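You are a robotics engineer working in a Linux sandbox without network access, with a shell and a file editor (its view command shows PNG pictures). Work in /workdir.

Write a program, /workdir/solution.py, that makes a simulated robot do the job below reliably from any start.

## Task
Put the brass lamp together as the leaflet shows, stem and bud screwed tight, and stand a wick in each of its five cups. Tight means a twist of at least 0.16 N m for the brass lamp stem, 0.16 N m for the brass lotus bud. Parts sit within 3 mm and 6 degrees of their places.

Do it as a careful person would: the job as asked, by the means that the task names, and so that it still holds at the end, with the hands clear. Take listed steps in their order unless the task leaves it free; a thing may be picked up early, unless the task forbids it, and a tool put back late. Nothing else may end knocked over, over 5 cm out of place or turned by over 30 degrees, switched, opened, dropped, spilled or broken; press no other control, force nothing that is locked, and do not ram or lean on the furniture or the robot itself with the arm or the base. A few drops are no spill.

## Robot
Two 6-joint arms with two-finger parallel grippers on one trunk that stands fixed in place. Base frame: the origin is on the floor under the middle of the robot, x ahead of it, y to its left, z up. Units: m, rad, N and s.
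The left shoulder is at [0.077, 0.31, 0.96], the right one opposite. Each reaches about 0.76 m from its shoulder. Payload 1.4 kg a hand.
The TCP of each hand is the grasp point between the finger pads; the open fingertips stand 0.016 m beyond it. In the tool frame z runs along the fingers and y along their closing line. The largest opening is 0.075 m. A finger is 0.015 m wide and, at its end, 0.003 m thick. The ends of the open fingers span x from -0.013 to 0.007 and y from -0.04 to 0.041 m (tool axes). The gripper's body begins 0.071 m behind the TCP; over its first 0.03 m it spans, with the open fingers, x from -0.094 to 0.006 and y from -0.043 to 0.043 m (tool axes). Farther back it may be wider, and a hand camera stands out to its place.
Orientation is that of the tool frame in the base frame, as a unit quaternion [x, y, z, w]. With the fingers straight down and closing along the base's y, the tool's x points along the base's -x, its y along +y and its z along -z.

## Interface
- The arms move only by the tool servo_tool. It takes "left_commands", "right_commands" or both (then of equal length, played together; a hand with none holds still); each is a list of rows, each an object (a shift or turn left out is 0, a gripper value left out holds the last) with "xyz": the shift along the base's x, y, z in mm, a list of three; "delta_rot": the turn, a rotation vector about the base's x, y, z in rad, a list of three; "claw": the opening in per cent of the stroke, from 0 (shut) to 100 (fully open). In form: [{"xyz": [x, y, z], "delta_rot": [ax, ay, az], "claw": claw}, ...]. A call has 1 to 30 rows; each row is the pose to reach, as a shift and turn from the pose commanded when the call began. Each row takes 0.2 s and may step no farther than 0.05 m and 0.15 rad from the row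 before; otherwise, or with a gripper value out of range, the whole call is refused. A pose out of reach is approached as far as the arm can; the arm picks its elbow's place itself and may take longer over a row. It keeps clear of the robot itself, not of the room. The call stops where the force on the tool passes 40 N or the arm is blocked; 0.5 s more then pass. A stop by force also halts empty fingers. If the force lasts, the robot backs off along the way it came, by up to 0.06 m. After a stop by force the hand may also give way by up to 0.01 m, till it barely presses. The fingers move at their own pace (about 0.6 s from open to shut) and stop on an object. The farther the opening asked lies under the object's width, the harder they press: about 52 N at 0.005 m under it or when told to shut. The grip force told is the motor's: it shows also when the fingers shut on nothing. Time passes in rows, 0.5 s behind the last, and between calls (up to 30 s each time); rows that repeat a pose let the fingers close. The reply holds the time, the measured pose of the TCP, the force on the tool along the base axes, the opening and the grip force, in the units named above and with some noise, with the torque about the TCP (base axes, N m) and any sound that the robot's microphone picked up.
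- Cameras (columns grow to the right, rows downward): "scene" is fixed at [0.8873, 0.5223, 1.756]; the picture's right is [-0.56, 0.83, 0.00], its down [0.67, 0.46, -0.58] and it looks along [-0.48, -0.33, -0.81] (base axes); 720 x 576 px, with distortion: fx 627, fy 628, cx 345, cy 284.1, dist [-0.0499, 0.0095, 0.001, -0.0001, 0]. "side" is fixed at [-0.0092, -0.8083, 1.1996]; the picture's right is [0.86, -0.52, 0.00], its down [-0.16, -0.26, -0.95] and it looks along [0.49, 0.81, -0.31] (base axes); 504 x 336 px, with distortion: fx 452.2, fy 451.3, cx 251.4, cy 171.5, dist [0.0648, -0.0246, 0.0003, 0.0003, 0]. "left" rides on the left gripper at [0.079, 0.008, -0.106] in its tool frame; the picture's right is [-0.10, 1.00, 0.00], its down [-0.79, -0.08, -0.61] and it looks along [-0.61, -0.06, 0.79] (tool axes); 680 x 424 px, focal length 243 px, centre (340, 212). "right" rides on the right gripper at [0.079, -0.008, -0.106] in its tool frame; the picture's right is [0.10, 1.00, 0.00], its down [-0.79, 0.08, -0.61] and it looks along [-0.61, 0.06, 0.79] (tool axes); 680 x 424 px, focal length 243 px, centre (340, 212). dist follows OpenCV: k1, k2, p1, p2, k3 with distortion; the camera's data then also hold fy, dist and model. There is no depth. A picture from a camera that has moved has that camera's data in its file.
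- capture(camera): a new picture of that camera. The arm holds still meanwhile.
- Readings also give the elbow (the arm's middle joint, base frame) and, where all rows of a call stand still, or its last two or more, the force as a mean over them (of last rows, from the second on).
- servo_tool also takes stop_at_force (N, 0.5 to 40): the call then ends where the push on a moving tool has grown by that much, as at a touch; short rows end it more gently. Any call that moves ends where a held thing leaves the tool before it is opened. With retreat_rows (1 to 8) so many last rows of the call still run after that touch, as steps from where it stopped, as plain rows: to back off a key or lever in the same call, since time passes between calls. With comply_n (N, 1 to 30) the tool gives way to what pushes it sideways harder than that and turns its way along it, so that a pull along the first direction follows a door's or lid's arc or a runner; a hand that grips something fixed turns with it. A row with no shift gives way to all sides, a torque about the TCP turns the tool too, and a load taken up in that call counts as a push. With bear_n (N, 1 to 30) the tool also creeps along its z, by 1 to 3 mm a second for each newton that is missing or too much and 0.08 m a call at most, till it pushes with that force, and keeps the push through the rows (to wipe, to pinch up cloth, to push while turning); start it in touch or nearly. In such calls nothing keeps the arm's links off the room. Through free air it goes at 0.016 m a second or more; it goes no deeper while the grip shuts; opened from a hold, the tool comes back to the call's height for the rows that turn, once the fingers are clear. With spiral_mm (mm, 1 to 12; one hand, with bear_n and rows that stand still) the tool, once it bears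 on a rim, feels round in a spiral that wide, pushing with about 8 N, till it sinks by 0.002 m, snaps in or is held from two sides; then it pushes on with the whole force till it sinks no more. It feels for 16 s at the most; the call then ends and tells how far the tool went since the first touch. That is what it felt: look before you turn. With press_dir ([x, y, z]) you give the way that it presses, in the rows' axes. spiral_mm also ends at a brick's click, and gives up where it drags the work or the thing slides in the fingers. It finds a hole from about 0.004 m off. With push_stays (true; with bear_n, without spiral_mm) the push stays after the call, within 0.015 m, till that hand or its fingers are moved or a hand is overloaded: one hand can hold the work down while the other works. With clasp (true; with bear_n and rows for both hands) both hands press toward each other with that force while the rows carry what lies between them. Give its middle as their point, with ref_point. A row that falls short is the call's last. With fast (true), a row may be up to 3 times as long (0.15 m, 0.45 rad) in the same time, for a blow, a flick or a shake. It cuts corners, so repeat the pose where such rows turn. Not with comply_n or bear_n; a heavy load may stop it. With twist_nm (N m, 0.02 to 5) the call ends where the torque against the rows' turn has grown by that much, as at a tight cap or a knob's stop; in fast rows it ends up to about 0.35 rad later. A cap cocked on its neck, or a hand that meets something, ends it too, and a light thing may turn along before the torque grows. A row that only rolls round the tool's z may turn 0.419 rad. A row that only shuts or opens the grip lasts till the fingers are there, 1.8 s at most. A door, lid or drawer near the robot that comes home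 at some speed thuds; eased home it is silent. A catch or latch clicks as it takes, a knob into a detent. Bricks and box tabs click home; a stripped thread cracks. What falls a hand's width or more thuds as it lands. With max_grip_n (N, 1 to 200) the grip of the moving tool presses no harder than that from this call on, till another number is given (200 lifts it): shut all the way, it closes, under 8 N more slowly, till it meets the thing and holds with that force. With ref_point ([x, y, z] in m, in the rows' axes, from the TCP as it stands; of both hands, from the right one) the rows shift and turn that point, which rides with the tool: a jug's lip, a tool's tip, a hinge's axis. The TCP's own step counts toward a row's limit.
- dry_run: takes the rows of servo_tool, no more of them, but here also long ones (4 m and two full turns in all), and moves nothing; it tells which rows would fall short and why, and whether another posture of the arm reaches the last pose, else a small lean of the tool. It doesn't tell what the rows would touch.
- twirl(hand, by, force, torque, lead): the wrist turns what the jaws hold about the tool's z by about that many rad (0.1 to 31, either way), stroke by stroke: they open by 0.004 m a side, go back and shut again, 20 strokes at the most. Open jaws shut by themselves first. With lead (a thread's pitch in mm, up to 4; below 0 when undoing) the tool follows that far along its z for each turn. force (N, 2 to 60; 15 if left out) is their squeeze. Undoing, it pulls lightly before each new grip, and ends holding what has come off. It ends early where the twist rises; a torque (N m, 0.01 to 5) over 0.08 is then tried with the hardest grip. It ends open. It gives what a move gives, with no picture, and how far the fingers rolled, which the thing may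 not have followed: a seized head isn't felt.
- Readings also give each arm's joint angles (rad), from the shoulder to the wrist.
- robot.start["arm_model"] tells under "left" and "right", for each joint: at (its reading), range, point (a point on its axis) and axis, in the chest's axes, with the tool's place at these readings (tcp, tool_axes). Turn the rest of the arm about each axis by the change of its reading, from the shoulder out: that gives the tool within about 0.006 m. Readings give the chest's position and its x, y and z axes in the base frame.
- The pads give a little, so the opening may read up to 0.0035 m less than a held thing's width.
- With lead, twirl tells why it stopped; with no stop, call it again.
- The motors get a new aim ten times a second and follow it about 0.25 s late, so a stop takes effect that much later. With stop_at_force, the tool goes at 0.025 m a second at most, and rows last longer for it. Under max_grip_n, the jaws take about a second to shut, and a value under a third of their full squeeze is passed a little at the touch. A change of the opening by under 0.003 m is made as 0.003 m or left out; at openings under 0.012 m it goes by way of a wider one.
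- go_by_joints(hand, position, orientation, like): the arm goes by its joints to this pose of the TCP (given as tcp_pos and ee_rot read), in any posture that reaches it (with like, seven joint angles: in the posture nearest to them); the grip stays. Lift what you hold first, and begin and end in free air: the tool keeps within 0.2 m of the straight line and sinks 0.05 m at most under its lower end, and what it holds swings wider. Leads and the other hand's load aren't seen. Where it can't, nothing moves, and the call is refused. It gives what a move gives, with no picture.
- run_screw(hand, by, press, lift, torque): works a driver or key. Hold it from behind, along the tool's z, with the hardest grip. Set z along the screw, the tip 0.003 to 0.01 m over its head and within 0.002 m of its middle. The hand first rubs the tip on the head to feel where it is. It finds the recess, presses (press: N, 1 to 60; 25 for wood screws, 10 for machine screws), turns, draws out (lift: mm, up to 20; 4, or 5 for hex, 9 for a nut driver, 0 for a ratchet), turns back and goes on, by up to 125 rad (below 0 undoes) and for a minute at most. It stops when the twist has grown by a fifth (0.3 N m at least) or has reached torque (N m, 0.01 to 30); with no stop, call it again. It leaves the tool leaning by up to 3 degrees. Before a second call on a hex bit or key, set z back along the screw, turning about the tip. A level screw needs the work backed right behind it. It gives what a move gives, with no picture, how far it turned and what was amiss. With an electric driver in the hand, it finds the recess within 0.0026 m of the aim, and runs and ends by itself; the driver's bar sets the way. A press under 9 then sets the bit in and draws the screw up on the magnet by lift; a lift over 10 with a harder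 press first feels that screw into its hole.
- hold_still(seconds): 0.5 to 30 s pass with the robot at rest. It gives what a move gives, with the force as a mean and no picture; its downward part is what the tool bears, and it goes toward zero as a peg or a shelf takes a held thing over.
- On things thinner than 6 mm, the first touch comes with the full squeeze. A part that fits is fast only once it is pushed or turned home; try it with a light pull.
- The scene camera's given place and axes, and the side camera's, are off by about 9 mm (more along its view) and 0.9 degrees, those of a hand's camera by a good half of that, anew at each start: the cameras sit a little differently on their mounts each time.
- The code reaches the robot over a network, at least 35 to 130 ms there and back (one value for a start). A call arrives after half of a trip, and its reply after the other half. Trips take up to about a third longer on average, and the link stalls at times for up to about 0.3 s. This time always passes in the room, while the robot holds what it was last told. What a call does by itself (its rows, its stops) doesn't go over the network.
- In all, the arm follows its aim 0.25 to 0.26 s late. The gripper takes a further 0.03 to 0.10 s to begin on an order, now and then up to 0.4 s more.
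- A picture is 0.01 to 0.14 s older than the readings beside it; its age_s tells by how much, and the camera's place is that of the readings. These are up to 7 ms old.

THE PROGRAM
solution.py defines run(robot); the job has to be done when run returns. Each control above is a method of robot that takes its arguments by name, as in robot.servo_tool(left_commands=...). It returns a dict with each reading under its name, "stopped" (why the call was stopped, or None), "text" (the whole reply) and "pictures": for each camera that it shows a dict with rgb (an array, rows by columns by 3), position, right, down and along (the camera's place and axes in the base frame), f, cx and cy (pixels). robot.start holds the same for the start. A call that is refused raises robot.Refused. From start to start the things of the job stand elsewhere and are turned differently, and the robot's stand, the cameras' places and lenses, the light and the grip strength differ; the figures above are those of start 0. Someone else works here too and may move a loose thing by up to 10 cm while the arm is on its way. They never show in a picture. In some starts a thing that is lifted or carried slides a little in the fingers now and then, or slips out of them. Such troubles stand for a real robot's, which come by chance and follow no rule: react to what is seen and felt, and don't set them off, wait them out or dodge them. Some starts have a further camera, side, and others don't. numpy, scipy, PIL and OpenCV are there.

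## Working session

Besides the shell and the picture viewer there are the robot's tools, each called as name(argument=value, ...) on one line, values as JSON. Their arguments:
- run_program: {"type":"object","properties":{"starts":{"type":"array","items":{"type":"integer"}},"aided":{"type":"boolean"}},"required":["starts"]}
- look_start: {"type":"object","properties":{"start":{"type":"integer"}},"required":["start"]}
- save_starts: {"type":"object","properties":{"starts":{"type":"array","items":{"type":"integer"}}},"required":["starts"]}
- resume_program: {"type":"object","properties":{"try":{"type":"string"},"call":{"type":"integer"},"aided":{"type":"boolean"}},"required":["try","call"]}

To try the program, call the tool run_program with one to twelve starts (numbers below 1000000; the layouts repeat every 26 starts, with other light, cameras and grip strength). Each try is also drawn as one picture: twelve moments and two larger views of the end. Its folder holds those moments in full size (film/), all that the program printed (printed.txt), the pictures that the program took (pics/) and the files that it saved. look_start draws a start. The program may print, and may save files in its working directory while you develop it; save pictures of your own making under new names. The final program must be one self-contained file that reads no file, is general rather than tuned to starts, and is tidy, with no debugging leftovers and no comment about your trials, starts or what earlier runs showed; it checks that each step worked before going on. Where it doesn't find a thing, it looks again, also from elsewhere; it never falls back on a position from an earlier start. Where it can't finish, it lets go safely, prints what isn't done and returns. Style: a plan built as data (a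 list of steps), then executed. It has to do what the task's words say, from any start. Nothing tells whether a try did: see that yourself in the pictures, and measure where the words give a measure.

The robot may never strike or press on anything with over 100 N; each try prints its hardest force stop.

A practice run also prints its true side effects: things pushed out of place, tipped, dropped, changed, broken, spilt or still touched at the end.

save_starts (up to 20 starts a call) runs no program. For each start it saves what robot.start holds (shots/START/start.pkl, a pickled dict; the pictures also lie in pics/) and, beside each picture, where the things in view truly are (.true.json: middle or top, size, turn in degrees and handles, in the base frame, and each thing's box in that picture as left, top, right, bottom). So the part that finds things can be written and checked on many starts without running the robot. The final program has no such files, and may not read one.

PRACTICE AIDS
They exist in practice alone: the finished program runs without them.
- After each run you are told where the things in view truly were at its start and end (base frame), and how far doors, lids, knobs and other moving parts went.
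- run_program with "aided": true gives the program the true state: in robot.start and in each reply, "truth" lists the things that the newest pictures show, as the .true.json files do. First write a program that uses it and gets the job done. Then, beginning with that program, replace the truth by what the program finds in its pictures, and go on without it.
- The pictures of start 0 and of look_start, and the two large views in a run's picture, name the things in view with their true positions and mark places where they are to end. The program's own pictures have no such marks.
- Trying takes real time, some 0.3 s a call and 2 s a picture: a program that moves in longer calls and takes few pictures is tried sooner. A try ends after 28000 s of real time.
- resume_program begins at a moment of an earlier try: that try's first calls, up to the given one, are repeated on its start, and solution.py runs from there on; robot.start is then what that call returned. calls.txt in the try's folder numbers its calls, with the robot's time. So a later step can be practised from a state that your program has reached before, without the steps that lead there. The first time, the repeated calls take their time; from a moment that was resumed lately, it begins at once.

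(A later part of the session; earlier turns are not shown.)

```bash
cd /workdir/dev; cat src/00_head.py src/10_arm.py src/20_view.py
```

```text
"""Assemble the five-wick brass lamp: foot, dish, stem, ring, bud and five wicks.

The arms' readings are some millimetres and degrees off, so each hand first calibrates
itself against the counter with its own camera.  Parts are then found by fitting their
outlines in pictures, looked at again before each grip and in the hand before each
placing, and every step is checked.  Poses are 4x4 matrices in the base frame; units are
m, rad and N.
"""
from contextlib import suppress
from copy import copy
from dataclasses import dataclass
from functools import cache, cached_property
from itertools import combinations

import cv2
import numpy as np
from scipy import linalg, ndimage
from scipy.sparse.csgraph import shortest_path
from scipy.spatial.transform import Rotation

MM, DEG = 1e-3, np.pi / 180
UP = np.array([0.0, 0.0, 1.0])
TABLE, MAT, BOARD = 0.750, 0.756, 0.764  # heights of the counter, the mat and the parts board


class Trouble(Exception):
    """Something did not work out; the step may be tried afresh."""


def note(*words):
    """Hook for tracing."""


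# ---------------------------------------------------------------- geometry

def turn(axis, angle):
    """Pose(s) turned about the x, y or z axis."""
    angle = np.asarray(angle, float)
    i, j = {"x": (1, 2), "y": (2, 0), "z": (0, 1)}[axis]
    pose = np.broadcast_to(np.eye(4), angle.shape + (4, 4)).copy()
    pose[..., i, i] = pose[..., j, j] = np.cos(angle)
    pose[..., j, i], pose[..., i, j] = np.sin(angle), -np.sin(angle)
    return pose


def shift(x=0.0, y=0.0, z=0.0):
    """Pose(s) shifted along the axes."""
    offset = np.stack(np.broadcast_arrays(x, y, z), -1)
    pose = np.broadcast_to(np.eye(4), offset.shape[:-1] + (4, 4)).copy()
    pose[..., :3, 3] = offset
    return pose


def make_pose(position, rotation):
    pose = shift(*np.transpose(position))
    pose[..., :3, :3] = rotation
    return pose


def inverse(pose):
    return np.linalg.inv(pose)


def transform(pose, points):
    return points @ np.swapaxes(pose[..., :3, :3], -1, -2) + (pose[..., None, :3, 3] if pose.ndim > 2 else pose[:3, 3])


def nudged(pose, twist):
    """The pose shifted by twist[:3] and turned about its own origin by twist[3:]; several twists give several poses."""
    return make_pose(pose[:3, 3] + twist[..., :3], Rotation.from_rotvec(twist[..., 3:]).as_matrix() @ pose[:3, :3])


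def twist_between(start, end):
    return np.r_[end[:3, 3] - start[:3, 3], Rotation.from_matrix(end[:3, :3] @ start[:3, :3].T).as_rotvec()]


def straight(start, end, step=25 * MM, turn_step=0.1):
    """Poses along the straight line from start (left out) to end."""
    twist = twist_between(start, end)
    count = int(max(norm(twist[:3]) / step, norm(twist[3:]) / turn_step)) + 1
    return nudged(start, np.linspace(0, twist, count + 1)[1:])


def norm(vectors):
    return np.linalg.norm(vectors, axis=-1)


def unit(vectors):
    return vectors / np.maximum(norm(vectors), 1e-12)[..., None]


def grid(low, high, step):
    return np.stack(np.meshgrid(*(np.arange(a, b + 1e-6, step) for a, b in zip(low, high)), indexing="ij"), -1)


FINGERS_DOWN = turn("y", np.pi)


def tool_pose(x, y, z, yaw=0.0, pitch=0.0, roll=0.0):
    """Fingers down, leaning by pitch toward the heading yaw, rolled about their own line."""
    return shift(x, y, z) @ turn("z", yaw) @ turn("y", -np.asarray(pitch)) @ FINGERS_DOWN @ turn("z", roll)


# ---------------------------------------------------------------- arms

SHOULDER, UPPER_ARM, FOREARM, WRIST = 0.02, 0.264, (0.245, 0.06), 0.074
TCP_OFFSET = np.array([0.044, 0.0, 0.1663])
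ELBOW_BEND = np.arctan2(*FOREARM)
JOINT_ZERO = np.array([0, 0, 1, 1, 1, 0]) * np.pi / 2
JOINT_AXES = [2, 1, 1, 1, 0, 2]
LINK_MASSES = np.array([0.0, 1.2, 1.0, 0.45, 0.4, 0.7])
SAG = np.array([0.0, 0.04, 0.04, 0.33, 0.5, 0.0]) * DEG  # give of each joint per N m
PLAY = np.array([0.15, 0.02, 0.03, 0.03, 0.04, 0.03]) * DEG  # half the backlash
FRICTION = np.array([(4.9, 3.3, 3.5, 4.8, 5.8, 6.5), (0, 1.05, 1.0, 4.0, 9.0, 0)]) * 1e-3  # lag behind the aim, and more per N m
DROOP = np.array([0.0, 1.8, 2.7, -0.9, 0.0, 0.0]) * 1e-3  # where a joint would rest beside its aim without friction
STIFFNESS = np.array([80.0, 80.0, 80.0, 10.0, 10.0, 10.0])  # N m / rad
STAND_LEAN = turn("y", -0.65 * DEG)  # the readings leave it out
MAX_OPENING = 0.075


class Arm:
    """One arm: its kinematics, its calibration, and moves given in true poses."""

    def __init__(self, robot, name):
        self.robot, self.name = robot, name
        self.side = 1 if name == "left" else -1
        self.base = np.array([0.06, 0.3 * self.side, 0.96])
        self.stand = shift(*self.base) @ STAND_LEAN
        self.signs = np.array([-self.side, 1, 1, 1, self.side, -self.side])
        model = robot.start["arm_model"][name]
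        limits = (np.delete(model["range"], 2, 0) - JOINT_ZERO[:, None]) * self.signs[:, None]
        self.low, self.high = limits.min(1), limits.max(1)
        self.low[2] = 0.15 - ELBOW_BEND
        self.offset, self.play, self.motors = np.zeros(6), np.zeros(6), None
        self.burden, self.burden_point = np.zeros(6), np.zeros(3)  # the wrench on the hand, and where in the tool frame
        self.held = None  # the part in the hand, with its pose in the tool frame
        self.take_reading(robot.start)
        self.aim, self.moves_since_stop = self.motors.copy(), 50
        camera = self.picture = robot.start["pictures"][name]
        axes = Rotation.from_matrix(np.array([camera["right"], camera["down"], camera["along"]]).T)
        self.mount = inverse(self.as_read(self.motors)) @ make_pose(camera["position"], axes.as_matrix())

    def frames(self, joints):
        """The frames of the six links and of the tool."""
        a = np.moveaxis(joints, -1, 0)
        links = [self.stand @ turn("z", a[0]), shift(SHOULDER) @ turn("y", a[1]),
                 shift(z=UPPER_ARM) @ turn("y", a[2]), shift(FOREARM[0], 0, FOREARM[1]) @ turn("y", a[3]),
                 shift(z=-WRIST) @ turn("x", a[4]), FINGERS_DOWN @ turn("z", a[5]), shift(*TCP_OFFSET)]
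        for i in range(1, 7):
            links[i] = links[i - 1] @ links[i]
        return links

    def forward(self, joints):
        return self.frames(joints)[-1]

    def as_read(self, motors):
        return shift(*self.base) @ inverse(self.stand) @ self.forward(motors)

    def backward(self, poses):
        """Joint angles for tool poses, and how far they stay inside their limits (below 0: out of reach)."""
        poses = inverse(self.stand) @ poses
        wrist = poses[..., :3, 3] - poses[..., :3, :3] @ TCP_OFFSET
        heading = np.arctan2(wrist[..., 1], wrist[..., 0])
        rest = turn("z", -heading) @ poses
        pitch = np.arctan2(-rest[..., 0, 2], -rest[..., 2, 2])
        out = norm(wrist[..., :2]) - SHOULDER + WRIST * np.sin(pitch)
        rise = wrist[..., 2] + WRIST * np.cos(pitch)
        forearm = np.hypot(*FOREARM)
        cosine = (out ** 2 + rise ** 2 - UPPER_ARM ** 2 - forearm ** 2) / (2 * UPPER_ARM * forearm)
        bend = np.arccos(np.clip(cosine, -1, 1))
        shoulder = np.arctan2(out, rise) - np.arctan2(forearm * np.sin(bend), UPPER_ARM + forearm * np.cos(bend))
        elbow = bend - ELBOW_BEND
        joints = np.stack([heading, shoulder, elbow, pitch - shoulder - elbow,
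                           np.arcsin(np.clip(rest[..., 1, 2], -1, 1)),
                           np.arctan2(rest[..., 1, 0], rest[..., 1, 1])], -1)
        slack = np.minimum(joints - self.offset - self.low, self.high - joints + self.offset).min(-1)
        return joints, slack

    def jacobian(self, joints, point=None):
        """Shift of a point on the hand (the TCP if none is given) and turn of the hand, per joint."""
        frames = self.frames(joints)
        point = frames[-1][:3, 3] if point is None else point
        axes = np.array([frame[:3, k] for frame, k in zip(frames, JOINT_AXES)])
        pivots = np.array([frame[:3, 3] for frame in frames[:6]])
        return np.vstack([np.cross(axes, point - pivots).T, axes.T])

    def torques(self, joints):
        """What each joint bears of the links' weight and of the burden."""
        frames = self.frames(joints)
        pivots = np.array([frame[:3, 3] for frame in frames[:6]])
        centres = [pivots[0], pivots[1:3].mean(0), pivots[2:4].mean(0), pivots[4], pivots[4] + 0.035 * frames[5][:3, 2],
                   transform(frames[6], np.array([-0.04, 0, -0.09]))]
        weights = -9.8 * LINK_MASSES[:, None] * UP
        return self.strain(joints) + [np.cross(centres[j:] - pivots[j], weights[j:]).sum(0) @ frames[j][:3, JOINT_AXES[j]] for j in range(6)]

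    def give(self, joints):
        """How far beside its aim each motor would come to rest, and by how much friction makes it stop short of that."""
        return self.strain(joints) / STIFFNESS + DROOP, FRICTION[0] + FRICTION[1] * abs(self.torques(joints))

    def strain(self, joints):
        """The torques that the burden puts on the joints."""
        return self.burden @ self.jacobian(joints, transform(self.forward(joints), self.burden_point))

    def take_reading(self, reply):
        motors = (np.delete(reply[self.name + "_joint angles"], 2) - JOINT_ZERO) * self.signs
        slope = self.jacobian(motors)[:3]
        miss = reply[self.name + "_tcp_pos"] - self.as_read(motors)[:3, 3]
        motors += slope.T @ np.linalg.solve(slope @ slope.T + 0.01 * np.eye(3), miss)
        if self.motors is not None:
            self.pass_through(motors)
        self.motors = motors
        self.width = reply[self.name + "_grip_width"]
        self.force = np.array(reply[self.name + "_ft_force"])
        self.moment = np.array(reply[self.name + "_moment"])

    def pass_through(self, motors):
        """Follow the backlash while the motors go to these angles."""
        self.play = np.clip(self.play - (motors - self.motors), -PLAY, PLAY)
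        self.motors = motors

    @property
    def joints(self):
        return self.motors + self.offset + SAG * self.torques(self.motors) + self.play

    @property
    def pose(self):
        return self.forward(self.joints)

    def send(self, aims, opening=None, **options):
        """Play joint aims as servo rows, in as many calls as it takes."""
        aims, claw = list(aims), {} if opening is None else {"claw": float(np.clip(100 * opening / MAX_OPENING, 0, 100))}
        while aims:
            start, batch, twists = self.as_read(self.aim), [self.aim], [np.zeros(6)]
            while aims and len(batch) <= 30 and norm(twists[-1][3:]) < 2:
                twist = twist_between(start, self.as_read(aims[0]))
                if (norm((twist - twists[-1]).reshape(2, 3)) > (0.048, 0.145)).any():
                    aims.insert(0, (batch[-1] + aims[0]) / 2)
                else:
                    batch.append(aims.pop(0))
                    twists.append(twist)
            rows = [{"xyz": (twist[:3] / MM).tolist(), "delta_rot": twist[3:].tolist(), **claw} for twist in twists[1:]]
            try:
                reply = self.robot.servo_tool(**{self.name + "_commands": rows}, **options)
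            except self.robot.Refused as refusal:
                raise Trouble(f"a move was refused: {refusal}") from refusal
            stop = reply["stopped"] or next((text for key, text in reply.items() if "out of reach" in key), None)
            for aim in [] if stop else batch[1:-1]:
                beside, lag = self.give(aim)
                self.pass_through(np.clip(self.motors, aim + beside - lag, aim + beside + lag))
            self.aim = batch[-1]
            self.take_reading(reply)
            if stop:
                self.aim, self.moves_since_stop = self.motors.copy(), 0
                raise Trouble(f"the arm was stopped: {stop}")

    def trim(self, way):
        """A stop leaves the commanded pose a little unsure; learn it from where a free move has ended."""
        self.moves_since_stop += 1
        beside, lag = self.give(self.motors)
        surplus = self.motors - self.aim - beside + np.sign(way) * lag
        self.aim = self.aim + (abs(way) > 0.05) * np.clip(surplus, -0.02, 0.02) / self.moves_since_stop

    def aims_for(self, path):
        """Motor aims that take the links through these true joint angles in spite of friction and play."""
        aims, before = [], self.joints
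        for joints in path:
            way, motors = np.clip((joints - before) / 0.7e-3, -1, 1), joints - self.offset
            beside, lag = self.give(motors)
            aims.append(motors - SAG * self.torques(motors) - beside + way * (lag + PLAY) - (1 - abs(way)) * self.play)
            before = joints
        return aims

    def run(self, path, opening=None):
        """Move through these true joint angles."""
        aims = self.aims_for(path)
        self.send(aims + aims[-1:], opening)

    def follow(self, poses):
        path, slack = self.backward(np.asarray(poses))
        if slack.min() < -0.02:
            raise Trouble("a pose is out of reach")
        self.run(path)

    def withdraw(self, goal):
        """Go straight toward the goal, as far as the joints allow."""
        path, slack = self.backward(straight(self.pose, goal, 7 * MM))
        within = np.minimum.accumulate(slack) > min(slack[0], 0.02) - 0.01
        self.run(path[within])

    def approach(self, goal, back):
        """Come straight onto the goal from this far back, again if need be; gives the pose that had to be asked for."""
        asked, way = goal, unit(back)
        for _ in range(3):
            start = shift(*back) @ asked
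            self.follow([*straight(self.pose, start, 10 * MM), *straight(start, asked, 4 * MM)])
            miss = twist_between(self.pose, goal)
            note("approach", (miss * 1e3).round(1))
            if norm(miss[:3]) > 9 * MM:
                raise Trouble("the hand is blocked")
            miss[:3] -= way * (way @ miss[:3]) / 2  # along the way, friction makes the stop partly a matter of chance
            asked, back = nudged(asked, miss), way * 24 * MM
            if norm(miss[:3]) < 0.9 * MM:
                break
        return asked

    def placing(self, goal):
        """The tool pose that brings the held part's axis onto the goal's with the least turn."""
        held = self.pose @ self.held.pose
        swing = Rotation.align_vectors(goal[:3, 2], held[:3, 2])[0].as_matrix()
        return make_pose(goal[:3, 3], swing @ held[:3, :3]) @ inverse(self.held.pose)

    def grip(self, opening, force=200):
        self.send([self.aim], opening, max_grip_n=force)

    def bear(self, weight, opening=None):
        """Brace the arm, where it is, for this downward force on the hand; then open the hand, if asked."""
        self.burden = np.r_[-weight * UP, 0, 0, 0]
        self.send([self.motors - self.give(self.motors)[0]])
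        if opening:
            self.grip(opening)

    def look(self):
        self.picture = self.robot.capture(camera=self.name)["pictures"][self.name]
        return View(self, self.picture)


# ---------------------------------------------------------------- pictures

# The right gripper in its tool frame, in mm; the left one mirrors it.  On a finger, y counts
# outward from the pad.
FINGER_TIP = [(7, 0, 16), (7, 2.5, 16), (-7, 0, 16), (-7, 2.5, 16), (-14, 0, 10), (7, 7.8, -13), (7, 0, -13), (-29, 0, -13)]
FINGER_ROOT = [(7, 7.8, -13), (7, 0, -13), (-29, 0, -13), (7, 24.5, -54), (7, 25, -72), (7, 0, -72), (-62, 0, -66),
               (-62, 25, -72)]
CARRIAGE = [(x, y, z) for x in (7, -30) for y in (25, -43) for z in (-64, -74)]
HOUSING = [(x, y, z) for x in (6, -94) for y in (43, -43) for z in (-71, -135)]
FINGER_EDGES = [((-17.0, 0.95, 6), (-37.4, 0.95, -26), (-1, 0, 1)),  # from, to, outward
                ((6.65, 4.25, 6), (6.75, 8.1, -15), (0, 1, 0)),
                ((6.9, 11.8, -23), (7.05, 21.75, -47), (0, 1, 0))]
CARRIAGE_EDGE = ((6.75, -24, -64.25), (6.75, -36, -64.25), (0, 0, 1))
SPOT = 4.0  # pixels: the radius of the round spots that are sought at each level of shrinking


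def on_finger(points, finger, opening):
    """Tool-frame places of points that ride on the finger at +y (1) or -y (-1)."""
    return (np.asarray(points, float) * MM + (0, opening / 2, 0)) * (1, finger, 1)


def smooth(image, sigma):
    return cv2.GaussianBlur(image.astype(np.float32), (0, 0), sigma)


def sample(image, pixels):
    """The image's values between its pixels."""
    flat = np.asarray(pixels, np.float32).reshape(-1, 2)
    grid = np.pad(flat, ((0, -len(flat) % 512 + 512), (0, 0))).reshape(-1, 512, 2)
    values = cv2.remap(image, grid, None, cv2.INTER_LINEAR, borderMode=cv2.BORDER_REPLICATE)
    return values.reshape((-1,) + image.shape[2:])[:len(flat)].reshape(np.shape(pixels)[:-1] + image.shape[2:])


def paint_hull(mask, pixels, value=1):
    corners = cv2.convexHull(np.int32(np.clip(pixels, -2000, 2000).reshape(-1, 2) * 8))
    cv2.fillConvexPoly(mask, corners, value, cv2.LINE_8, 3)


def peaks(curves):
    """Place (in samples) and height of each curve's highest point."""
    rows, top = np.arange(len(curves)), curves[:, 1:-1].argmax(1) + 1
    left, middle, right = (curves[rows, top + k] for k in (-1, 0, 1))
    return top + np.clip(0.5 * (left - right) / np.minimum(left - 2 * middle + right, -1e-9), -1, 1), middle


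class View:
    """A hand camera's picture together with the state of the arm that took it."""

    def __init__(self, arm, picture):
        self.arm, self.rgb, self.width = arm, np.asarray(picture["rgb"]), arm.width
        self.lens = np.array([[picture["f"], 0, picture["cx"] - 0.5], [0, picture["f"], picture["cy"] - 0.5], [0, 0, 1]])
        self.reading = arm.joints - arm.offset
        self.tweak, self.spots, self.held = np.zeros(6), {}, arm.held
        self.slip, self.anchor = np.zeros(3), None
        self.update()

    def as_from(self, joints):
        """The same picture, as if the arm had stood at these angles."""
        view = copy(self)
        view.reading = joints - self.arm.offset
        view.update()
        return view

    def update(self):
        """Take over the arm's present calibration."""
        self.joints = self.reading + self.arm.offset + self.tweak
        self.tool = shift(*-self.slip) @ self.arm.forward(self.joints)
        self.camera = self.tool @ self.arm.mount
        self.eye, self.matrix = self.camera[:3, 3], self.lens @ inverse(self.camera)[:3]
        self.load = [self.held.moved(self.tool)] if self.held else []

    def align(self, slip, anchor):
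        """Move the view, which saw a thing shifted by slip, so that it agrees with the anchor."""
        self.slip, self.anchor = self.slip + slip, anchor
        self.update()

    def leeway(self, other):
        """How unsure this view's place is if the other's is taken as right; those of the calibration agree well."""
        apart = norm(self.joints - other.joints) if self.arm is other.arm else 1.0
        return 0.3 * MM + (0 if self.tweak.any() or self.anchor is other else 1.2 * MM * min(apart / 0.6, 1))

    def project(self, points):
        """Pixels of points in the base frame; those behind the camera land outside the picture."""
        local = points @ self.matrix[:, :3].T + self.matrix[:, 3]
        return np.where(local[..., 2:] > 0.005, local[..., :2] / np.maximum(local[..., 2:], 0.005), -999)

    def silhouette(self, *bodies):
        """Mask of convex bodies given in the tool frame."""
        mask = np.zeros(self.rgb.shape[:2], np.uint8)
        for body in bodies:
            paint_hull(mask, self.project(transform(self.tool, body)))
        return mask

    def finger_mask(self, finger):
        return self.silhouette(*(on_finger(body, finger, self.width) for body in (FINGER_TIP, FINGER_ROOT)))

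    @cached_property
    def clear(self):
        """1 where the picture shows something else than the gripper."""
        gripper = self.silhouette(on_finger(CARRIAGE, self.arm.side, self.width), np.array(HOUSING) * MM)
        mask = 1 - cv2.dilate(gripper | self.finger_mask(1) | self.finger_mask(-1), np.ones((5, 5)))
        return np.pad(mask[2:-2, 2:-2], 2)

    def shows(self, pixels):
        return sample(self.clear, np.round(pixels)) > 0

    @cached_property
    def colour(self):
        """Log colours with the grey gripper taken as neutral: brightness, redness and yellowness."""
        grey = np.median(self.rgb[-60:, 260:420], (0, 1)) + 6
        red, green, blue = np.moveaxis(np.log((smooth(self.rgb, 0.6) + 6) / grey), 2, 0)
        return np.dstack([(red + green + blue) / 3, red - green, green - blue]).astype(np.float32)

    @cached_property
    def tones(self):
        """The same as plain differences, whose edges lie where the picture's do."""
        grey = np.median(self.rgb[-60:, 260:420], (0, 1))
        red, green, blue = np.moveaxis(smooth(self.rgb, 0.7) / grey, 2, 0)
        return np.dstack([(red + green + blue) / 3, red - green, green - blue]).astype(np.float32)

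    @cached_property
    def likeness(self):
        """How much each pixel has the colour of cotton, and of brass."""
        bright, red, yellow = np.moveaxis(self.colour, 2, 0)
        ramp = lambda values, low, high: np.float32(np.clip((values - low) / (high - low), 0, 1))
        return ramp(yellow, 0.38, 0.22) * ramp(red, -0.2, -0.08) * ramp(bright, -0.2, 0.2), ramp(yellow, 0.3, 0.5) * ramp(red, -0.05, 0.05)

    def on_sphere(self, rays, level):
        """Pixels in the shrunk stereographic picture, where balls look round right to the edge."""
        return (2 * self.lens[0, 0] * rays[:, :2] / (norm(rays) + rays[:, 2])[:, None] + (260, 190)) * 2 ** (-level / 2)

    def roundness(self, level, brass):
        """At each pixel of that picture, how far edges go round it and the colour within is right."""
        if (level, brass) not in self.spots:
            shrink = 2 ** (level / 2)
            flat = (np.dstack(np.meshgrid(np.arange(0, 520, shrink), np.arange(0, 380, shrink))) - (260, 190)) / (2 * self.lens[0, 0])
            pixels = 2 * flat / np.maximum(1 - (flat ** 2).sum(2, keepdims=True), 0.1) * self.lens[0, 0] + self.lens[:2, 2]
            redraw = lambda image: sample(smooth(image, 0.5 * shrink), pixels)
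            colour = redraw(self.colour) * np.float32((0.5, 0.5, 1) if brass else (1, 2, 2))
            slopes = cv2.Sobel(colour, -1, 1, 0) / 8 + 1j * cv2.Sobel(colour, -1, 0, 1) / 8
            edges = (slopes ** 2).sum(2) / ((abs(slopes) ** 2).sum(2) + (0.05 if brass else 0.025) ** 2)
            offsets = np.arange(-6, 7) + 1j * np.arange(-6, 7)[:, None] + 1e-9
            ring = np.exp(-(abs(offsets) - SPOT) ** 2) * (offsets / abs(offsets)) ** 2
            response = sum(cv2.filter2D(np.float32(part(edges)), -1, part(ring)) for part in (np.real, np.imag)) / abs(ring).sum()
            self.spots[level, brass] = np.float32(response * smooth(redraw(self.likeness[brass]), SPOT / 2.5))
        return self.spots[level, brass]
```

```bash
cd /workdir/dev; cat src/40_shapes.py src/50_scene.py
```

```text
# ---------------------------------------------------------------- the parts' shapes

class Lathe:
    """A round body, from its profile: (radius, height) in mm, from the bottom over the side to the top."""
    GRAIN, RIM = 0.5 * MM, 90 * MM

    def __init__(self, *profile):
        self.profile = np.array(profile, float) * MM
        section = np.vstack([self.profile, (self.profile * (-1, 1))[::-1]]) if self.profile[0, 0] == 0 else self.profile
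        inside = np.zeros(np.int32((self.profile.max(0) + 2 * self.RIM) / self.GRAIN)[::-1], np.uint8)
        cv2.fillPoly(inside, [np.int32((section + self.RIM) / self.GRAIN * 8)], 1, cv2.LINE_8, 3)
        self.gaps = np.float32(self.GRAIN * (ndimage.distance_transform_edt(1 - inside) - ndimage.distance_transform_edt(inside)))
        runs = np.diff(self.profile, axis=0)
        self.lengths, self.normals = norm(runs), unit(runs)[:, ::-1] * (1, -1)

    def distance(self, points):
        x, y, z = np.moveaxis(points, -1, 0)
        return sample(self.gaps, (np.stack([np.hypot(x, y), z], -1) + self.RIM) / self.GRAIN)

    @staticmethod
    def place(sections, angles):
        return np.c_[sections[:, 0] * np.cos(angles), sections[:, 0] * np.sin(angles), sections[:, 1]]

    def stations(self, spacing):
        """Points along the profile, with the normals there."""
        counts = np.maximum(np.round(self.lengths / spacing), 1).astype(int)
        runs = np.repeat(np.arange(len(counts)), counts)
        shares = np.concatenate([(np.arange(count) + 0.5) / count for count in counts])[:, None]
        return self.profile[runs] * (1 - shares) + self.profile[runs + 1] * shares, self.normals[runs]

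    @staticmethod
    def round_about(radii, spacing):
        """Numbers of circles and angles on them, evenly spaced."""
        counts = np.ceil(2 * np.pi * radii / spacing).astype(int)
        return np.repeat(np.arange(len(radii)), counts), np.concatenate([np.arange(count) * 2 * np.pi / max(count, 1) for count in counts])

    def skin(self, spacing):
        sections, _ = self.stations(spacing)
        circles, angles = self.round_about(sections[:, 0], spacing)
        return self.place(sections[circles], angles)

    def outline(self, eye, spacing):
        """Points where the surface turns away from the eye, and the surface's normals there."""
        x, y, height = eye
        away, bearing = np.hypot(x, y), np.arctan2(y, x)
        sections, normals = self.stations(spacing)
        cosines = (sections[:, 0] * normals[:, 0] - normals[:, 1] * (height - sections[:, 1])) / (normals[:, 0] * away + 1e-12)
        flank = (abs(cosines) < 1) & (normals[:, 0] > 0)
        swings = np.arccos(cosines[flank])
        circles, angles = self.round_about(self.profile[1:-1, 0], spacing)
        rims, below, above = self.profile[1:-1][circles], self.normals[:-1][circles], self.normals[1:][circles]
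        sight = np.c_[away * np.cos(angles), np.full(len(angles), height)] - rims
        lower, upper = (sight * below).sum(1), (sight * above).sum(1)
        edge = (lower * upper < 0) & (below[:, 0] * above[:, 1] > below[:, 1] * above[:, 0])
        blend = unit(below * abs(upper)[:, None] + above * abs(lower)[:, None])
        angles = bearing + np.r_[swings, -swings, angles[edge]]
        return (self.place(np.r_[sections[flank], sections[flank], rims[edge]], angles),
                self.place(np.r_[normals[flank], normals[flank], blend[edge]], angles))


class Shape:
    """A kind of part, made of round bodies at their poses.  Its frame lies in the middle of its underside."""

    def __init__(self, name, bodies, core, weight=0.0, width=0.0, holds=(), brass=True, count=1):
        self.name, self.weight, self.width, self.brass, self.count = name, weight, width * MM, brass, count
        self.bodies = bodies if isinstance(bodies, list) else [(bodies, np.eye(4))]
        self.core_radius, self.core = np.array(core) * MM  # its roundest feature, and how high that lies
        self.holds = np.array(holds) * MM  # where the pads may take it: height, how far the tips reach beyond, and opening
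        self.skin = np.concatenate([transform(pose, body.skin(6 * MM)) for body, pose in self.bodies])
        self.height = max(pose[2, 3] + pose[2, 2] * body.profile[:, 1].max() for body, pose in self.bodies)
        self.radius, self.middle = norm(self.skin[:, :2]).max(), np.array([0, 0, self.height / 2])
        self.reach = norm(self.skin - self.middle).max()

    def distance(self, points):
        return np.min([body.distance((points - pose[:3, 3]) @ pose[:3, :3]) for body, pose in self.bodies], 0)

    def outline(self, eye, spacing):
        pieces = [(body.outline((eye - pose[:3, 3]) @ pose[:3, :3], spacing), pose) for body, pose in self.bodies]
        return (np.concatenate([transform(pose, points) for (points, _), pose in pieces]),
                np.concatenate([normals @ pose[:3, :3].T for (_, normals), pose in pieces]))


CUPS = turn("z", np.arange(5) * 72 * DEG) @ shift(46 * MM)
FOOT = Shape("foot", Lathe((0, 0), (58, 0), (58, 6), (51, 7), (45, 9.5), (41.4, 19.4), (32, 24.7), (18.3, 30.8), (10.5, 33), (10, 37),
                           (15, 39), (14.5, 42), (3.6, 42), (3.6, 68), (0, 68)), core=(55, 8), weight=11.0, width=7.5, holds=[(58, 10, 18)])
DISH = Shape("dish", Lathe((5, 0), (45.3, 0), (53.4, 5.7), (59.9, 9.6), (59.3, 11.3), (52, 7.5), (44, 3), (13, 3), (12.2, 14), (5, 14), (5, 0)),
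             core=(56, 10), weight=1.55, width=25, holds=[(9.5, 4.5, 35), (11.5, 4.5, 35), (11.5, 3, 35)])
STEM = Shape("stem", Lathe((0, 0), (12.8, 0), (12.7, 11.2), (8.2, 16.1), (8, 21.7), (11.6, 26.4), (13.1, 34.6), (13.4, 44.5), (10.3, 55.7),
                           (7.3, 71.3), (7.9, 76.4), (11, 79.2), (7.2, 82.2), (7.2, 86.8), (11.7, 96), (12, 99), (3.6, 99), (3.6, 127), (0, 127)),
             core=(14, 42), weight=2.8, width=26, holds=[(94, 14, 36), (40, 12, 36)])
HUB = Lathe((4.4, 0), (11.8, 0), (11.8, 16), (4.4, 16), (4.4, 0))
CUP = Lathe((0, 0), (9.6, 0), (11.7, 3.5), (13.8, 9.4), (12, 9.4), (9, 2.5), (0, 2.5))
SPOKE = Lathe((0, 0), (3.3, 0), (3.3, 26), (0, 26))
RING = Shape("ring", [(HUB, np.eye(4))] + [(CUP, cup) for cup in CUPS]
             + [(SPOKE, cup @ shift(-11 * MM, 0, 1.9 * MM) @ turn("y", -90 * DEG)) for cup in CUPS],
             core=(13, 8), weight=1.05, width=24, holds=[(11.5, 5, 34), (13.5, 4.5, 34)])
BUD = Shape("bud", Lathe((0, 0), (11.9, 0), (11.9, 4), (7.8, 8), (11.9, 13.3), (13.6, 18.5), (13.8, 27), (10.5, 35.6), (4.8, 44.4), (0, 53.2)),
            core=(14, 22), weight=1.0, width=27,
            holds=[(23, 10, 37), (23, 6, 37), (23, 3, 37), (23, 1.5, 37), (7, 5, 35), (5, 4, 30)])
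WICK = Shape("wick", Lathe((0, 0), (5.9, 0), (7.2, 3.2), (7.3, 9), (6.9, 13.6), (3.3, 20.6), (1.7, 25.5), (0.8, 31), (0, 31)),
             core=(7.7, 9), width=14.5, brass=False, count=len(CUPS),
             holds=[(11.5, 5, 24), (12, 3, 24), (13, 1.5, 24), (17, 1.2, 24), (14, 3, 20)])


@dataclass(eq=False)
class Part:
    shape: Shape
    pose: np.ndarray
    match: float = 0.0  # the share of its outline that the last pictures bore out
    slips: np.ndarray = None  # how far each of them saw it shifted
    tries: int = 0
    shunned: tuple = ()  # tool poses in which taking it has failed

    @property
    def middle(self):
        return transform(self.pose, self.shape.middle)

    @property
    def reach(self):
        return self.shape.reach

    @property
    def brass(self):
        return self.shape.brass

    @property
    def skin(self):
        return transform(self.pose, self.shape.skin)

    @property
    def tilt(self):
        return np.arccos(np.clip(self.pose[2, 2], -1, 1))

    def distance(self, points):
        return self.shape.distance(transform(inverse(self.pose), points))

    def overlaps(self, other):
        depth = lambda a, b: -a.distance(np.r_[b.skin, [transform(b.pose, b.shape.core * UP)]]).min()
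        return max(depth(self, other), depth(other, self)) > 4.5 * MM

    def moved(self, by):
        return Part(self.shape, by @ self.pose, self.match)


STANDING = np.r_[10 * MM, 10 * MM, 1.5 * MM, 0.004, 0.004, 0.2]  # doubts about a part's place and turn
ANYHOW = np.r_[10 * MM, 10 * MM, 10 * MM, 0.4, 0.4, 0.4]


def visible_outline(part, view, others=()):
    """The outline's points in the view, their pixels, the outward direction there, and how well each should show."""
    eye = transform(inverse(part.pose), view.eye)
    away = norm(eye - part.shape.middle)
    points, normals = part.shape.outline(eye, max(1.5 * MM, 3 * away / view.lens[0, 0], part.shape.radius / 16))
    points, normals = transform(part.pose, points), normals @ part.pose[:3, :3].T
    pixels, outward = view.project(points), unit(normals @ view.camera[:3, :2])
    steps = np.r_[np.geomspace(2 * MM, max(away - 0.04, 0.05), 40), -np.geomspace(2 * MM, 0.2, 20)]
    sight = (points + 0.8 * MM * normals)[:, None] + unit(view.eye - points)[:, None] * steps[:, None]
    worth = 1.0 * (view.shows(pixels + 2 * outward) & view.shows(pixels - 2 * outward) & (sight[:, 0, 2] > TABLE + 0.5 * MM))
    for thing in (part, *others, *(held for held in view.load if held.shape is not part.shape)):
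        if norm(np.cross(thing.middle - view.eye, unit(part.middle - view.eye))) < thing.reach + part.reach:
            seen = worth > 0
            met = thing.distance(sight[seen]) < np.maximum(0.05 * abs(steps) - 1.5 * MM, 0)
            alike = met[:, 40:].any(1) & (thing.brass == part.brass)
            worth[seen] = np.minimum(worth[seen], np.where(met[:, :40].any(1), 0, np.where(alike, 0.2, 1)))
    seen = worth > 0
    return points[seen], pixels[seen], outward[seen], worth[seen], worth.sum() / max(len(seen), 1)


def find_edges(view, pixels, outward, reach, brass):
    """How far along the outward direction the picture's edge lies, and how plain it is."""
    steps = np.arange(-reach - 1, reach + 1.1, 0.5)
    across = sample(view.tones, pixels[:, None] + steps[:, None] * outward[:, None])
    change = (across[:, :-2] - across[:, 2:]) / (across[..., :1].mean(1, keepdims=True) + 0.3)
    if brass:
        strength = np.hypot(0.3 * change[..., 0], np.maximum(change[..., 2] + 0.5 * change[..., 1], 0))
    else:
        strength = norm(change * (1, 2, 2))
    place, height = peaks(strength * (1 - 0.5 * (steps[1:-1] / (reach + 0.5)) ** 2))
    return steps[1] + place / 2, height


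def fit_outline(part, views, doubt, others=(), reaches=(5, 3, 2, 2)):
    """Move the part, within the doubt about its middle and its turn, till its outline lies on the views' edges.

    The doubt is given by six spreads along the base's axes, or by six rows that are spreads in any direction.
    Each view may see the part shifted a little, the more so the less it is like the last one.
    """
    centred = shift(*part.shape.middle)
    spreads = np.diag(doubt) if doubt.ndim == 1 else doubt
    start, prior, slips = part.pose @ centred, np.linalg.inv(spreads.T @ spreads), np.zeros((len(views), 3))
    for reach in reaches:
        weights, pull, hits, count, fits = prior, -prior @ twist_between(start, part.pose @ centred), 0, 0, []
        for view, slip in zip(views, slips):
            points, pixels, outward, worth, _ = visible_outline(part.moved(shift(*slip)), view, others)
            if len(points) < 6:
                continue
            miss, plain = find_edges(view, pixels, outward, reach, part.shape.brass)
            push = np.array([((view.project(points + 1e-5 * e) - pixels) * outward).sum(1) / 1e-5 for e in np.eye(3)]).T
            slope = np.c_[push, np.cross(points - slip - part.middle, push)]
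            weighted = slope.T * worth * np.minimum(plain / 0.04, 1) ** 2 / (1 + (2.5 * miss / reach) ** 2) ** 2 / 0.5 ** 2
            own, own_pull, leeway = weighted @ slope, weighted @ (miss + push @ slip), view.leeway(views[-1])
            give = np.linalg.inv(own[:3, :3] + np.eye(3) / leeway ** 2)
            weights, pull = weights + own - own[:, :3] @ give @ own[:3], pull + own_pull - own[:, :3] @ give @ own_pull[:3]
            fits.append((slip, give @ own_pull[:3], give @ own[:3], 2 * leeway))
            hits, count = hits + worth @ (np.minimum(plain / 0.04, 1) * np.clip(2 - abs(miss) / 0.7, 0, 1)), count + worth.sum()
        step = np.linalg.solve(weights, pull)
        for slip, wanted, follows, most in fits:
            slip[:] = unit(wanted - follows @ step) * min(norm(wanted - follows @ step), most)
        part.pose, part.match, part.slips = nudged(part.pose @ centred, step) @ inverse(centred), hits / (count + 4), slips


# ---------------------------------------------------------------- finding things

BOARD_SIZE = np.array([0.23, 0.31])
PEG = np.array([0.07, -0.115, 0.0])  # on the board, where the stem is kept
TRUNK = np.array([(-9, -9, 0), (0.157, 9, 0.925)])


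def box_distance(points, low, high):
    beyond = np.array([np.maximum(low[k] - points[..., k], points[..., k] - high[k]) for k in range(3)], np.float32)
    return np.sqrt((np.maximum(beyond, 0) ** 2).sum(0)) + np.minimum(beyond.max(0), 0)


def parts_distance(points, parts):
    gaps = np.ones(points.shape[:-1])
    for part in parts:
        near = box_distance(points, part.middle, part.middle) < part.reach + 0.06
        gaps[near] = np.minimum(gaps[near], part.distance(points[near]))
    return gaps


def floor_plan(views, height, step):
    """Places at this height, and the colours that the views mostly show there (nan: not seen)."""
    places = grid((0.12, -0.55, height), (0.85, 0.4, height), step)[:, :, 0]
    layers = []
    for view in views:
        pixels = view.project(places)
        seen = view.shows(pixels) & (unit(view.eye - places)[..., 2] > 0.45)
        layers.append(np.where(seen[..., None], sample(view.colour, pixels), np.nan))
    layers = np.sort(layers, 0)
    return places, np.take_along_axis(layers, np.isfinite(layers).sum(0, keepdims=True) // 3, 0)[0]


def find_board(views, step=2 * MM):
    """The pose of the wooden parts board, by its yellow against the counter."""
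    places, colours = floor_plan(views, BOARD, step)
    yellow = np.float32(np.clip(np.nan_to_num(colours[..., 2], nan=0.12), 0.08, 0.26))
    around, best = grid((-0.21, -0.21, 0), (0.21, 0.21, 0), step)[:, :, 0], (-np.inf, None)
    for yaw in np.arange(-20, 20.1, 0.5) * DEG:
        edge = (abs(transform(turn("z", -yaw), around))[..., :2] - BOARD_SIZE / 2).max(-1)
        band = -np.clip(edge / step, -1, 1) * np.exp(-(edge / (8 * MM)) ** 2)
        _, top, _, (col, row) = cv2.minMaxLoc(cv2.filter2D(yellow, -1, np.float32(band - abs(band) * band.sum() / abs(band).sum())))
        if top > best[0]:
            best = top, shift(*places[row, col]) @ turn("z", yaw)
    return best[1]


def find_mat(views, board):
    """A pose on the floor under the front edge of the dark mat, behind the middle of the board."""
    places, colours = floor_plan(views, TABLE, 2 * MM)
    near = np.isfinite(colours[..., 0]) & (abs(places - board[:3, 3] - (0.13, 0, 0)) < (0.05, 0.3, 1)).all(-1)
    places, bright = places[near], colours[near][:, 0]
    bright = np.sign(bright - np.percentile(bright, (10, 80)).mean())
    poses = (shift(*board[:2, 3]) @ turn("z", np.arange(-6, 6.1, 0.25) * DEG)[:, None] @ shift(np.arange(105, 160) * MM)).reshape(-1, 4, 4)
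    return min(poses, key=lambda pose: bright @ ((places - pose[:3, 3]) @ pose[:3, 0] > 0))


def round_spots(shape, views, places):
    """How well the views show, at each place, a round thing of the size and colour of the shape's core."""
    total, count = np.zeros(len(places)), np.zeros(len(places))
    for view in views:
        local = transform(inverse(view.camera), places)
        scale = 2 * view.lens[0, 0] / np.maximum(norm(local) + local[:, 2], 1e-3)
        levels = np.round(2 * np.log2(scale * shape.core_radius / SPOT)).astype(int)
        seen = view.shows(view.project(places)) & (levels >= -1)
        for level in np.unique(levels[seen]):
            chosen = seen & (levels == level)
            total[chosen] += sample(view.roundness(level, shape.brass), view.on_sphere(local[chosen], level))
        count += seen
    return total / (count + 1.5)


def guesses(shape, core, ground):
    """Poses to try for a part whose core is at this place, each with whether it stands on the ground."""
    yaws = np.arange(0, 72, 12) * DEG if shape is RING else [0.0]
    for yaw in yaws:
        if abs(core[2] - shape.core - ground) < max(6 * MM, shape.core):
            yield shift(*core[:2], ground) @ turn("z", yaw), True
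    tilts = ((40, 6), (92, 20 if shape is STEM else 10)) if shape.height > shape.radius * 2 else ((0, 1), (18, 5))
    for tilt, count in tilts:
        for heading in np.arange(count) * 2 * np.pi / count:
            for yaw in yaws[::2]:
                yield shift(*core) @ turn("z", heading) @ turn("y", tilt * DEG) @ turn("z", yaw - heading) @ shift(z=-shape.core), False


def best_views(part, views, others, count):
    """The views that show most of the part, the best one last."""
    worth = [visible_outline(part, view, others)[3].sum() / norm(view.eye - part.middle) for view in views]
    return [views[i] for i in np.argsort(worth)[-count:] if worth[i] > 0]


def best_fit(trials, views, screens, reaches=(11, 8, 6, 4, 3, 2, 2)):
    """Fit each (part, doubt) and give the best part; a later one has to be clearly better."""
    best = None
    for part, doubt in trials:
        fit_outline(part, views, doubt, screens, reaches)
        if best is None or part.match > best.match + 0.04:
            best = part
    return best


def right_way_round(part, views, screens):
    """A lying part looks much the same turned a little or end for end; gives the one that fits best."""
    if part.tilt < 45 * DEG or not 0.4 < part.match < 0.85:
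        return part
    yaws, tilts = np.transpose([(0, 72), (0, 110), (15, 92), (-15, 92), (180, 85), (180, 105)]) * DEG
    core = shift(*transform(part.pose, part.shape.core * UP)) @ turn("z", np.arctan2(part.pose[1, 2], part.pose[0, 2]))
    poses = core @ turn("z", yaws) @ turn("y", tilts) @ shift(z=-part.shape.core)
    return best_fit([(Part(part.shape, pose), ANYHOW) for pose in (part.pose, *poses)], views, screens)


def search(shape, views, places, scene, wanted):
    """Parts of this shape whose cores lie among the places, the best matches first."""
    scores, found = round_spots(shape, views, places), []
    if shape is RING:
        hubs, cups = np.argsort(scores)[-1500:], transform(turn("z", np.arange(0, 72, 4) * DEG), CUPS[:, :3, 3])
        around = round_spots(shape, views, (places[hubs, None, None] + cups).reshape(-1, 3))
        scores[hubs] += 2 * around.reshape(len(hubs), -1, 5).mean(2).max(1)
    for _ in range(2 * wanted + 5):
        core, score = places[scores.argmax()], scores.max()
        if score < 0.1 or sum(part.match > 0.78 for part in found) >= wanted:
            break
        scores[norm(places - core) < max(12 * MM, shape.core_radius / 3)] = 0
        others = scene.screens() + found
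        near = best_views(Part(shape, shift(*core) @ shift(z=-shape.core)), views, others, 7)
        trials = [(Part(shape, pose), STANDING if stands else ANYHOW) for pose, stands in guesses(shape, core, scene.ground(core))]
        for part, doubt in trials:
            fit_outline(part, near[-5:], doubt, reaches=(10, 6, 4) if shape.radius > 0.03 else (6, 4))
        trials = sorted(trials, key=lambda trial: -trial[0].match - 0.1 * (trial[1] is STANDING))[:4]
        for part, doubt in trials:
            fit_outline(part, near, doubt, others)
        part = max(trials, key=lambda trial: trial[0].match + 0.05 * (trial[1] is STANDING))[0]
        part = right_way_round(part, near[-4:], others)
        note("spot", shape.name, core, "%.2f" % score, "%.2f" % part.match, "%.0f" % (part.tilt / DEG), "%.2f" % colour_share(part, near, others))
        if part.match > max(0.55, 0 if shape.brass else 0.85 - score) and colour_share(part, near, others) > 0.6 and scene.holds(part):
            found = [other for other in found if other.match > part.match or not other.overlaps(part)]
            if not any(other.overlaps(part) for other in found):
                found.append(part)
                scores[part.distance(places) < 3 * MM] = 0
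    return sorted(found, key=lambda part: -part.match)[:wanted]


def colour_share(part, views, screens):
    """How much of the part shows in its proper colour, where nothing hides it."""
    shares = [[0.0]]
    for view in views:
        points = part.skin[::len(part.skin) // 150 + 1]
        sights = points[:, None] + (view.eye - points)[:, None] * np.geomspace(0.03, 0.7, 12)[:, None]
        pixels = view.project(points[parts_distance(sights, screens).min(1) > 0])
        shares.append(sample(view.likeness[part.shape.brass], pixels)[view.shows(pixels)])
    return np.concatenate(shares).mean()


def brassy_places(shape, pose, views, reach=0.13, count=8):
    """Poses round the given one where the views show brass all over the shape."""
    offsets = grid((-reach, -reach, 0), (reach, reach, 0), 5 * MM).reshape(-1, 3)
    skins = transform(pose, shape.skin[::8]) + offsets[:, None]
    shown = [(view.shows(pixels), sample(view.likeness[True], pixels)) for view in views for pixels in [view.project(skins)]]
    scores = sum((seen * brass).sum(1) for seen, brass in shown) / (sum(seen.sum(1) for seen, _ in shown) + 0.1 * skins.shape[1])
    for _ in range(count):
        best = offsets[scores.argmax()]
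        scores[norm(offsets - best) < 12 * MM] = 0
        yield shift(*best) @ pose


class Board:
    """The wooden parts board; its frame lies in the middle of its top."""
    reach, brass = norm(BOARD_SIZE) / 2, None

    def __init__(self, pose):
        self.pose, self.middle = pose, pose[:3, 3]

    def distance(self, points):
        return box_distance(transform(inverse(self.pose), points), np.r_[-BOARD_SIZE / 2, -0.1], np.r_[BOARD_SIZE / 2, 0])


class Scene:
    """Where the parts lie, and what else stands in the way."""

    def __init__(self, board, mat):
        self.board, self.mat, self.parts = Board(board), mat, []
        self.fixtures = {"counter": np.array([(-9, -9, 0), (9, 9, TABLE)]),  # boxes in the mat's frame
                         "mat": np.array([(0, -9, 0), (9, 9, MAT)]),
                         "figures": np.array([(0.037, -9, 0), (9, 9, 0.93)]),
                         "display": np.array([(0.141, -9, 0), (9, 9, 1.4)]),
                         "sponge": np.array([(-0.239, -9, 0), (9, -0.42, 0.785)]),
                         "leaflet": np.array([(-0.264, 0.42, 0), (9, 9, 1.02)])}

    def mind_leaflet(self, foot):
        """The leaflet stands beyond the board and the foot."""
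        self.fixtures["leaflet"][0, 1] = max(0.375, transform(inverse(self.mat), foot.middle)[1] + 0.09)

    def over_counter(self, points):
        """How far the points are behind the counter's front edge."""
        return transform(inverse(self.mat), points)[..., 0] + 0.274

    def ground(self, point):
        on_board = self.board.distance(np.r_[point[:2], TABLE]) < 0
        return BOARD if on_board else TABLE if transform(inverse(self.mat), point)[0] < 0 else MAT

    def distance(self, points, parts):
        """How far the points are from the fixtures and from these parts; exact only nearby."""
        local = transform(inverse(self.mat), points)
        return np.min([self.board.distance(points), parts_distance(points, parts), box_distance(points, *TRUNK)]
                      + [box_distance(local, *box) for box in self.fixtures.values()], 0)

    def without(self, *parts):
        return [part for part in self.parts if part not in parts]

    def screens(self, *parts):
        """What may hide these parts."""
        return self.without(*parts) + [Board(shift(z=-2 * MM) @ self.board.pose)]

    def holds(self, part):
        """Whether a part could rest there: on something, and in nothing."""
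        others = self.without(part)
        return (self.distance(part.skin - 5 * MM * UP, others).min() < 1.5 * MM and self.distance(part.skin, []).min() > -7 * MM
                and not any(part.overlaps(other) for other in others))

    def settled(self, part):
        """The part's pose, set exactly on the ground if it seems to rest there."""
        lowest = part.skin[part.skin[:, 2].argmin()]
        drop = lowest[2] - self.ground(lowest)
        return shift(z=-drop if abs(drop) < 4 * MM else 0) @ part.pose

    def places_for(self, shape, centre, reach):
        """Where the core of such a part could be, on the counter or on another part, within reach of the centre."""
        step, above = max(2.5 * MM, shape.core_radius / 8), max(shape.core, shape.core_radius / 3) + 8 * MM
        low, high = centre[:2] - reach, centre[:2] + reach
        places = [grid((*low, TABLE + 4 * MM), (*high, BOARD + above), step)]
        places += [grid(np.r_[np.maximum(part.skin.min(0)[:2], low), max(BOARD + above, part.skin[:, 2].min())],
                        np.r_[np.minimum(part.skin.max(0)[:2], high), part.skin[:, 2].max() + above], step) for part in self.parts]
        places = np.concatenate([block.reshape(-1, 3) for block in places])
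        gaps = self.distance(places, self.parts)
        return places[(gaps > min(shape.core, shape.core_radius) / 2) & (gaps < shape.core + 6 * MM)]
```

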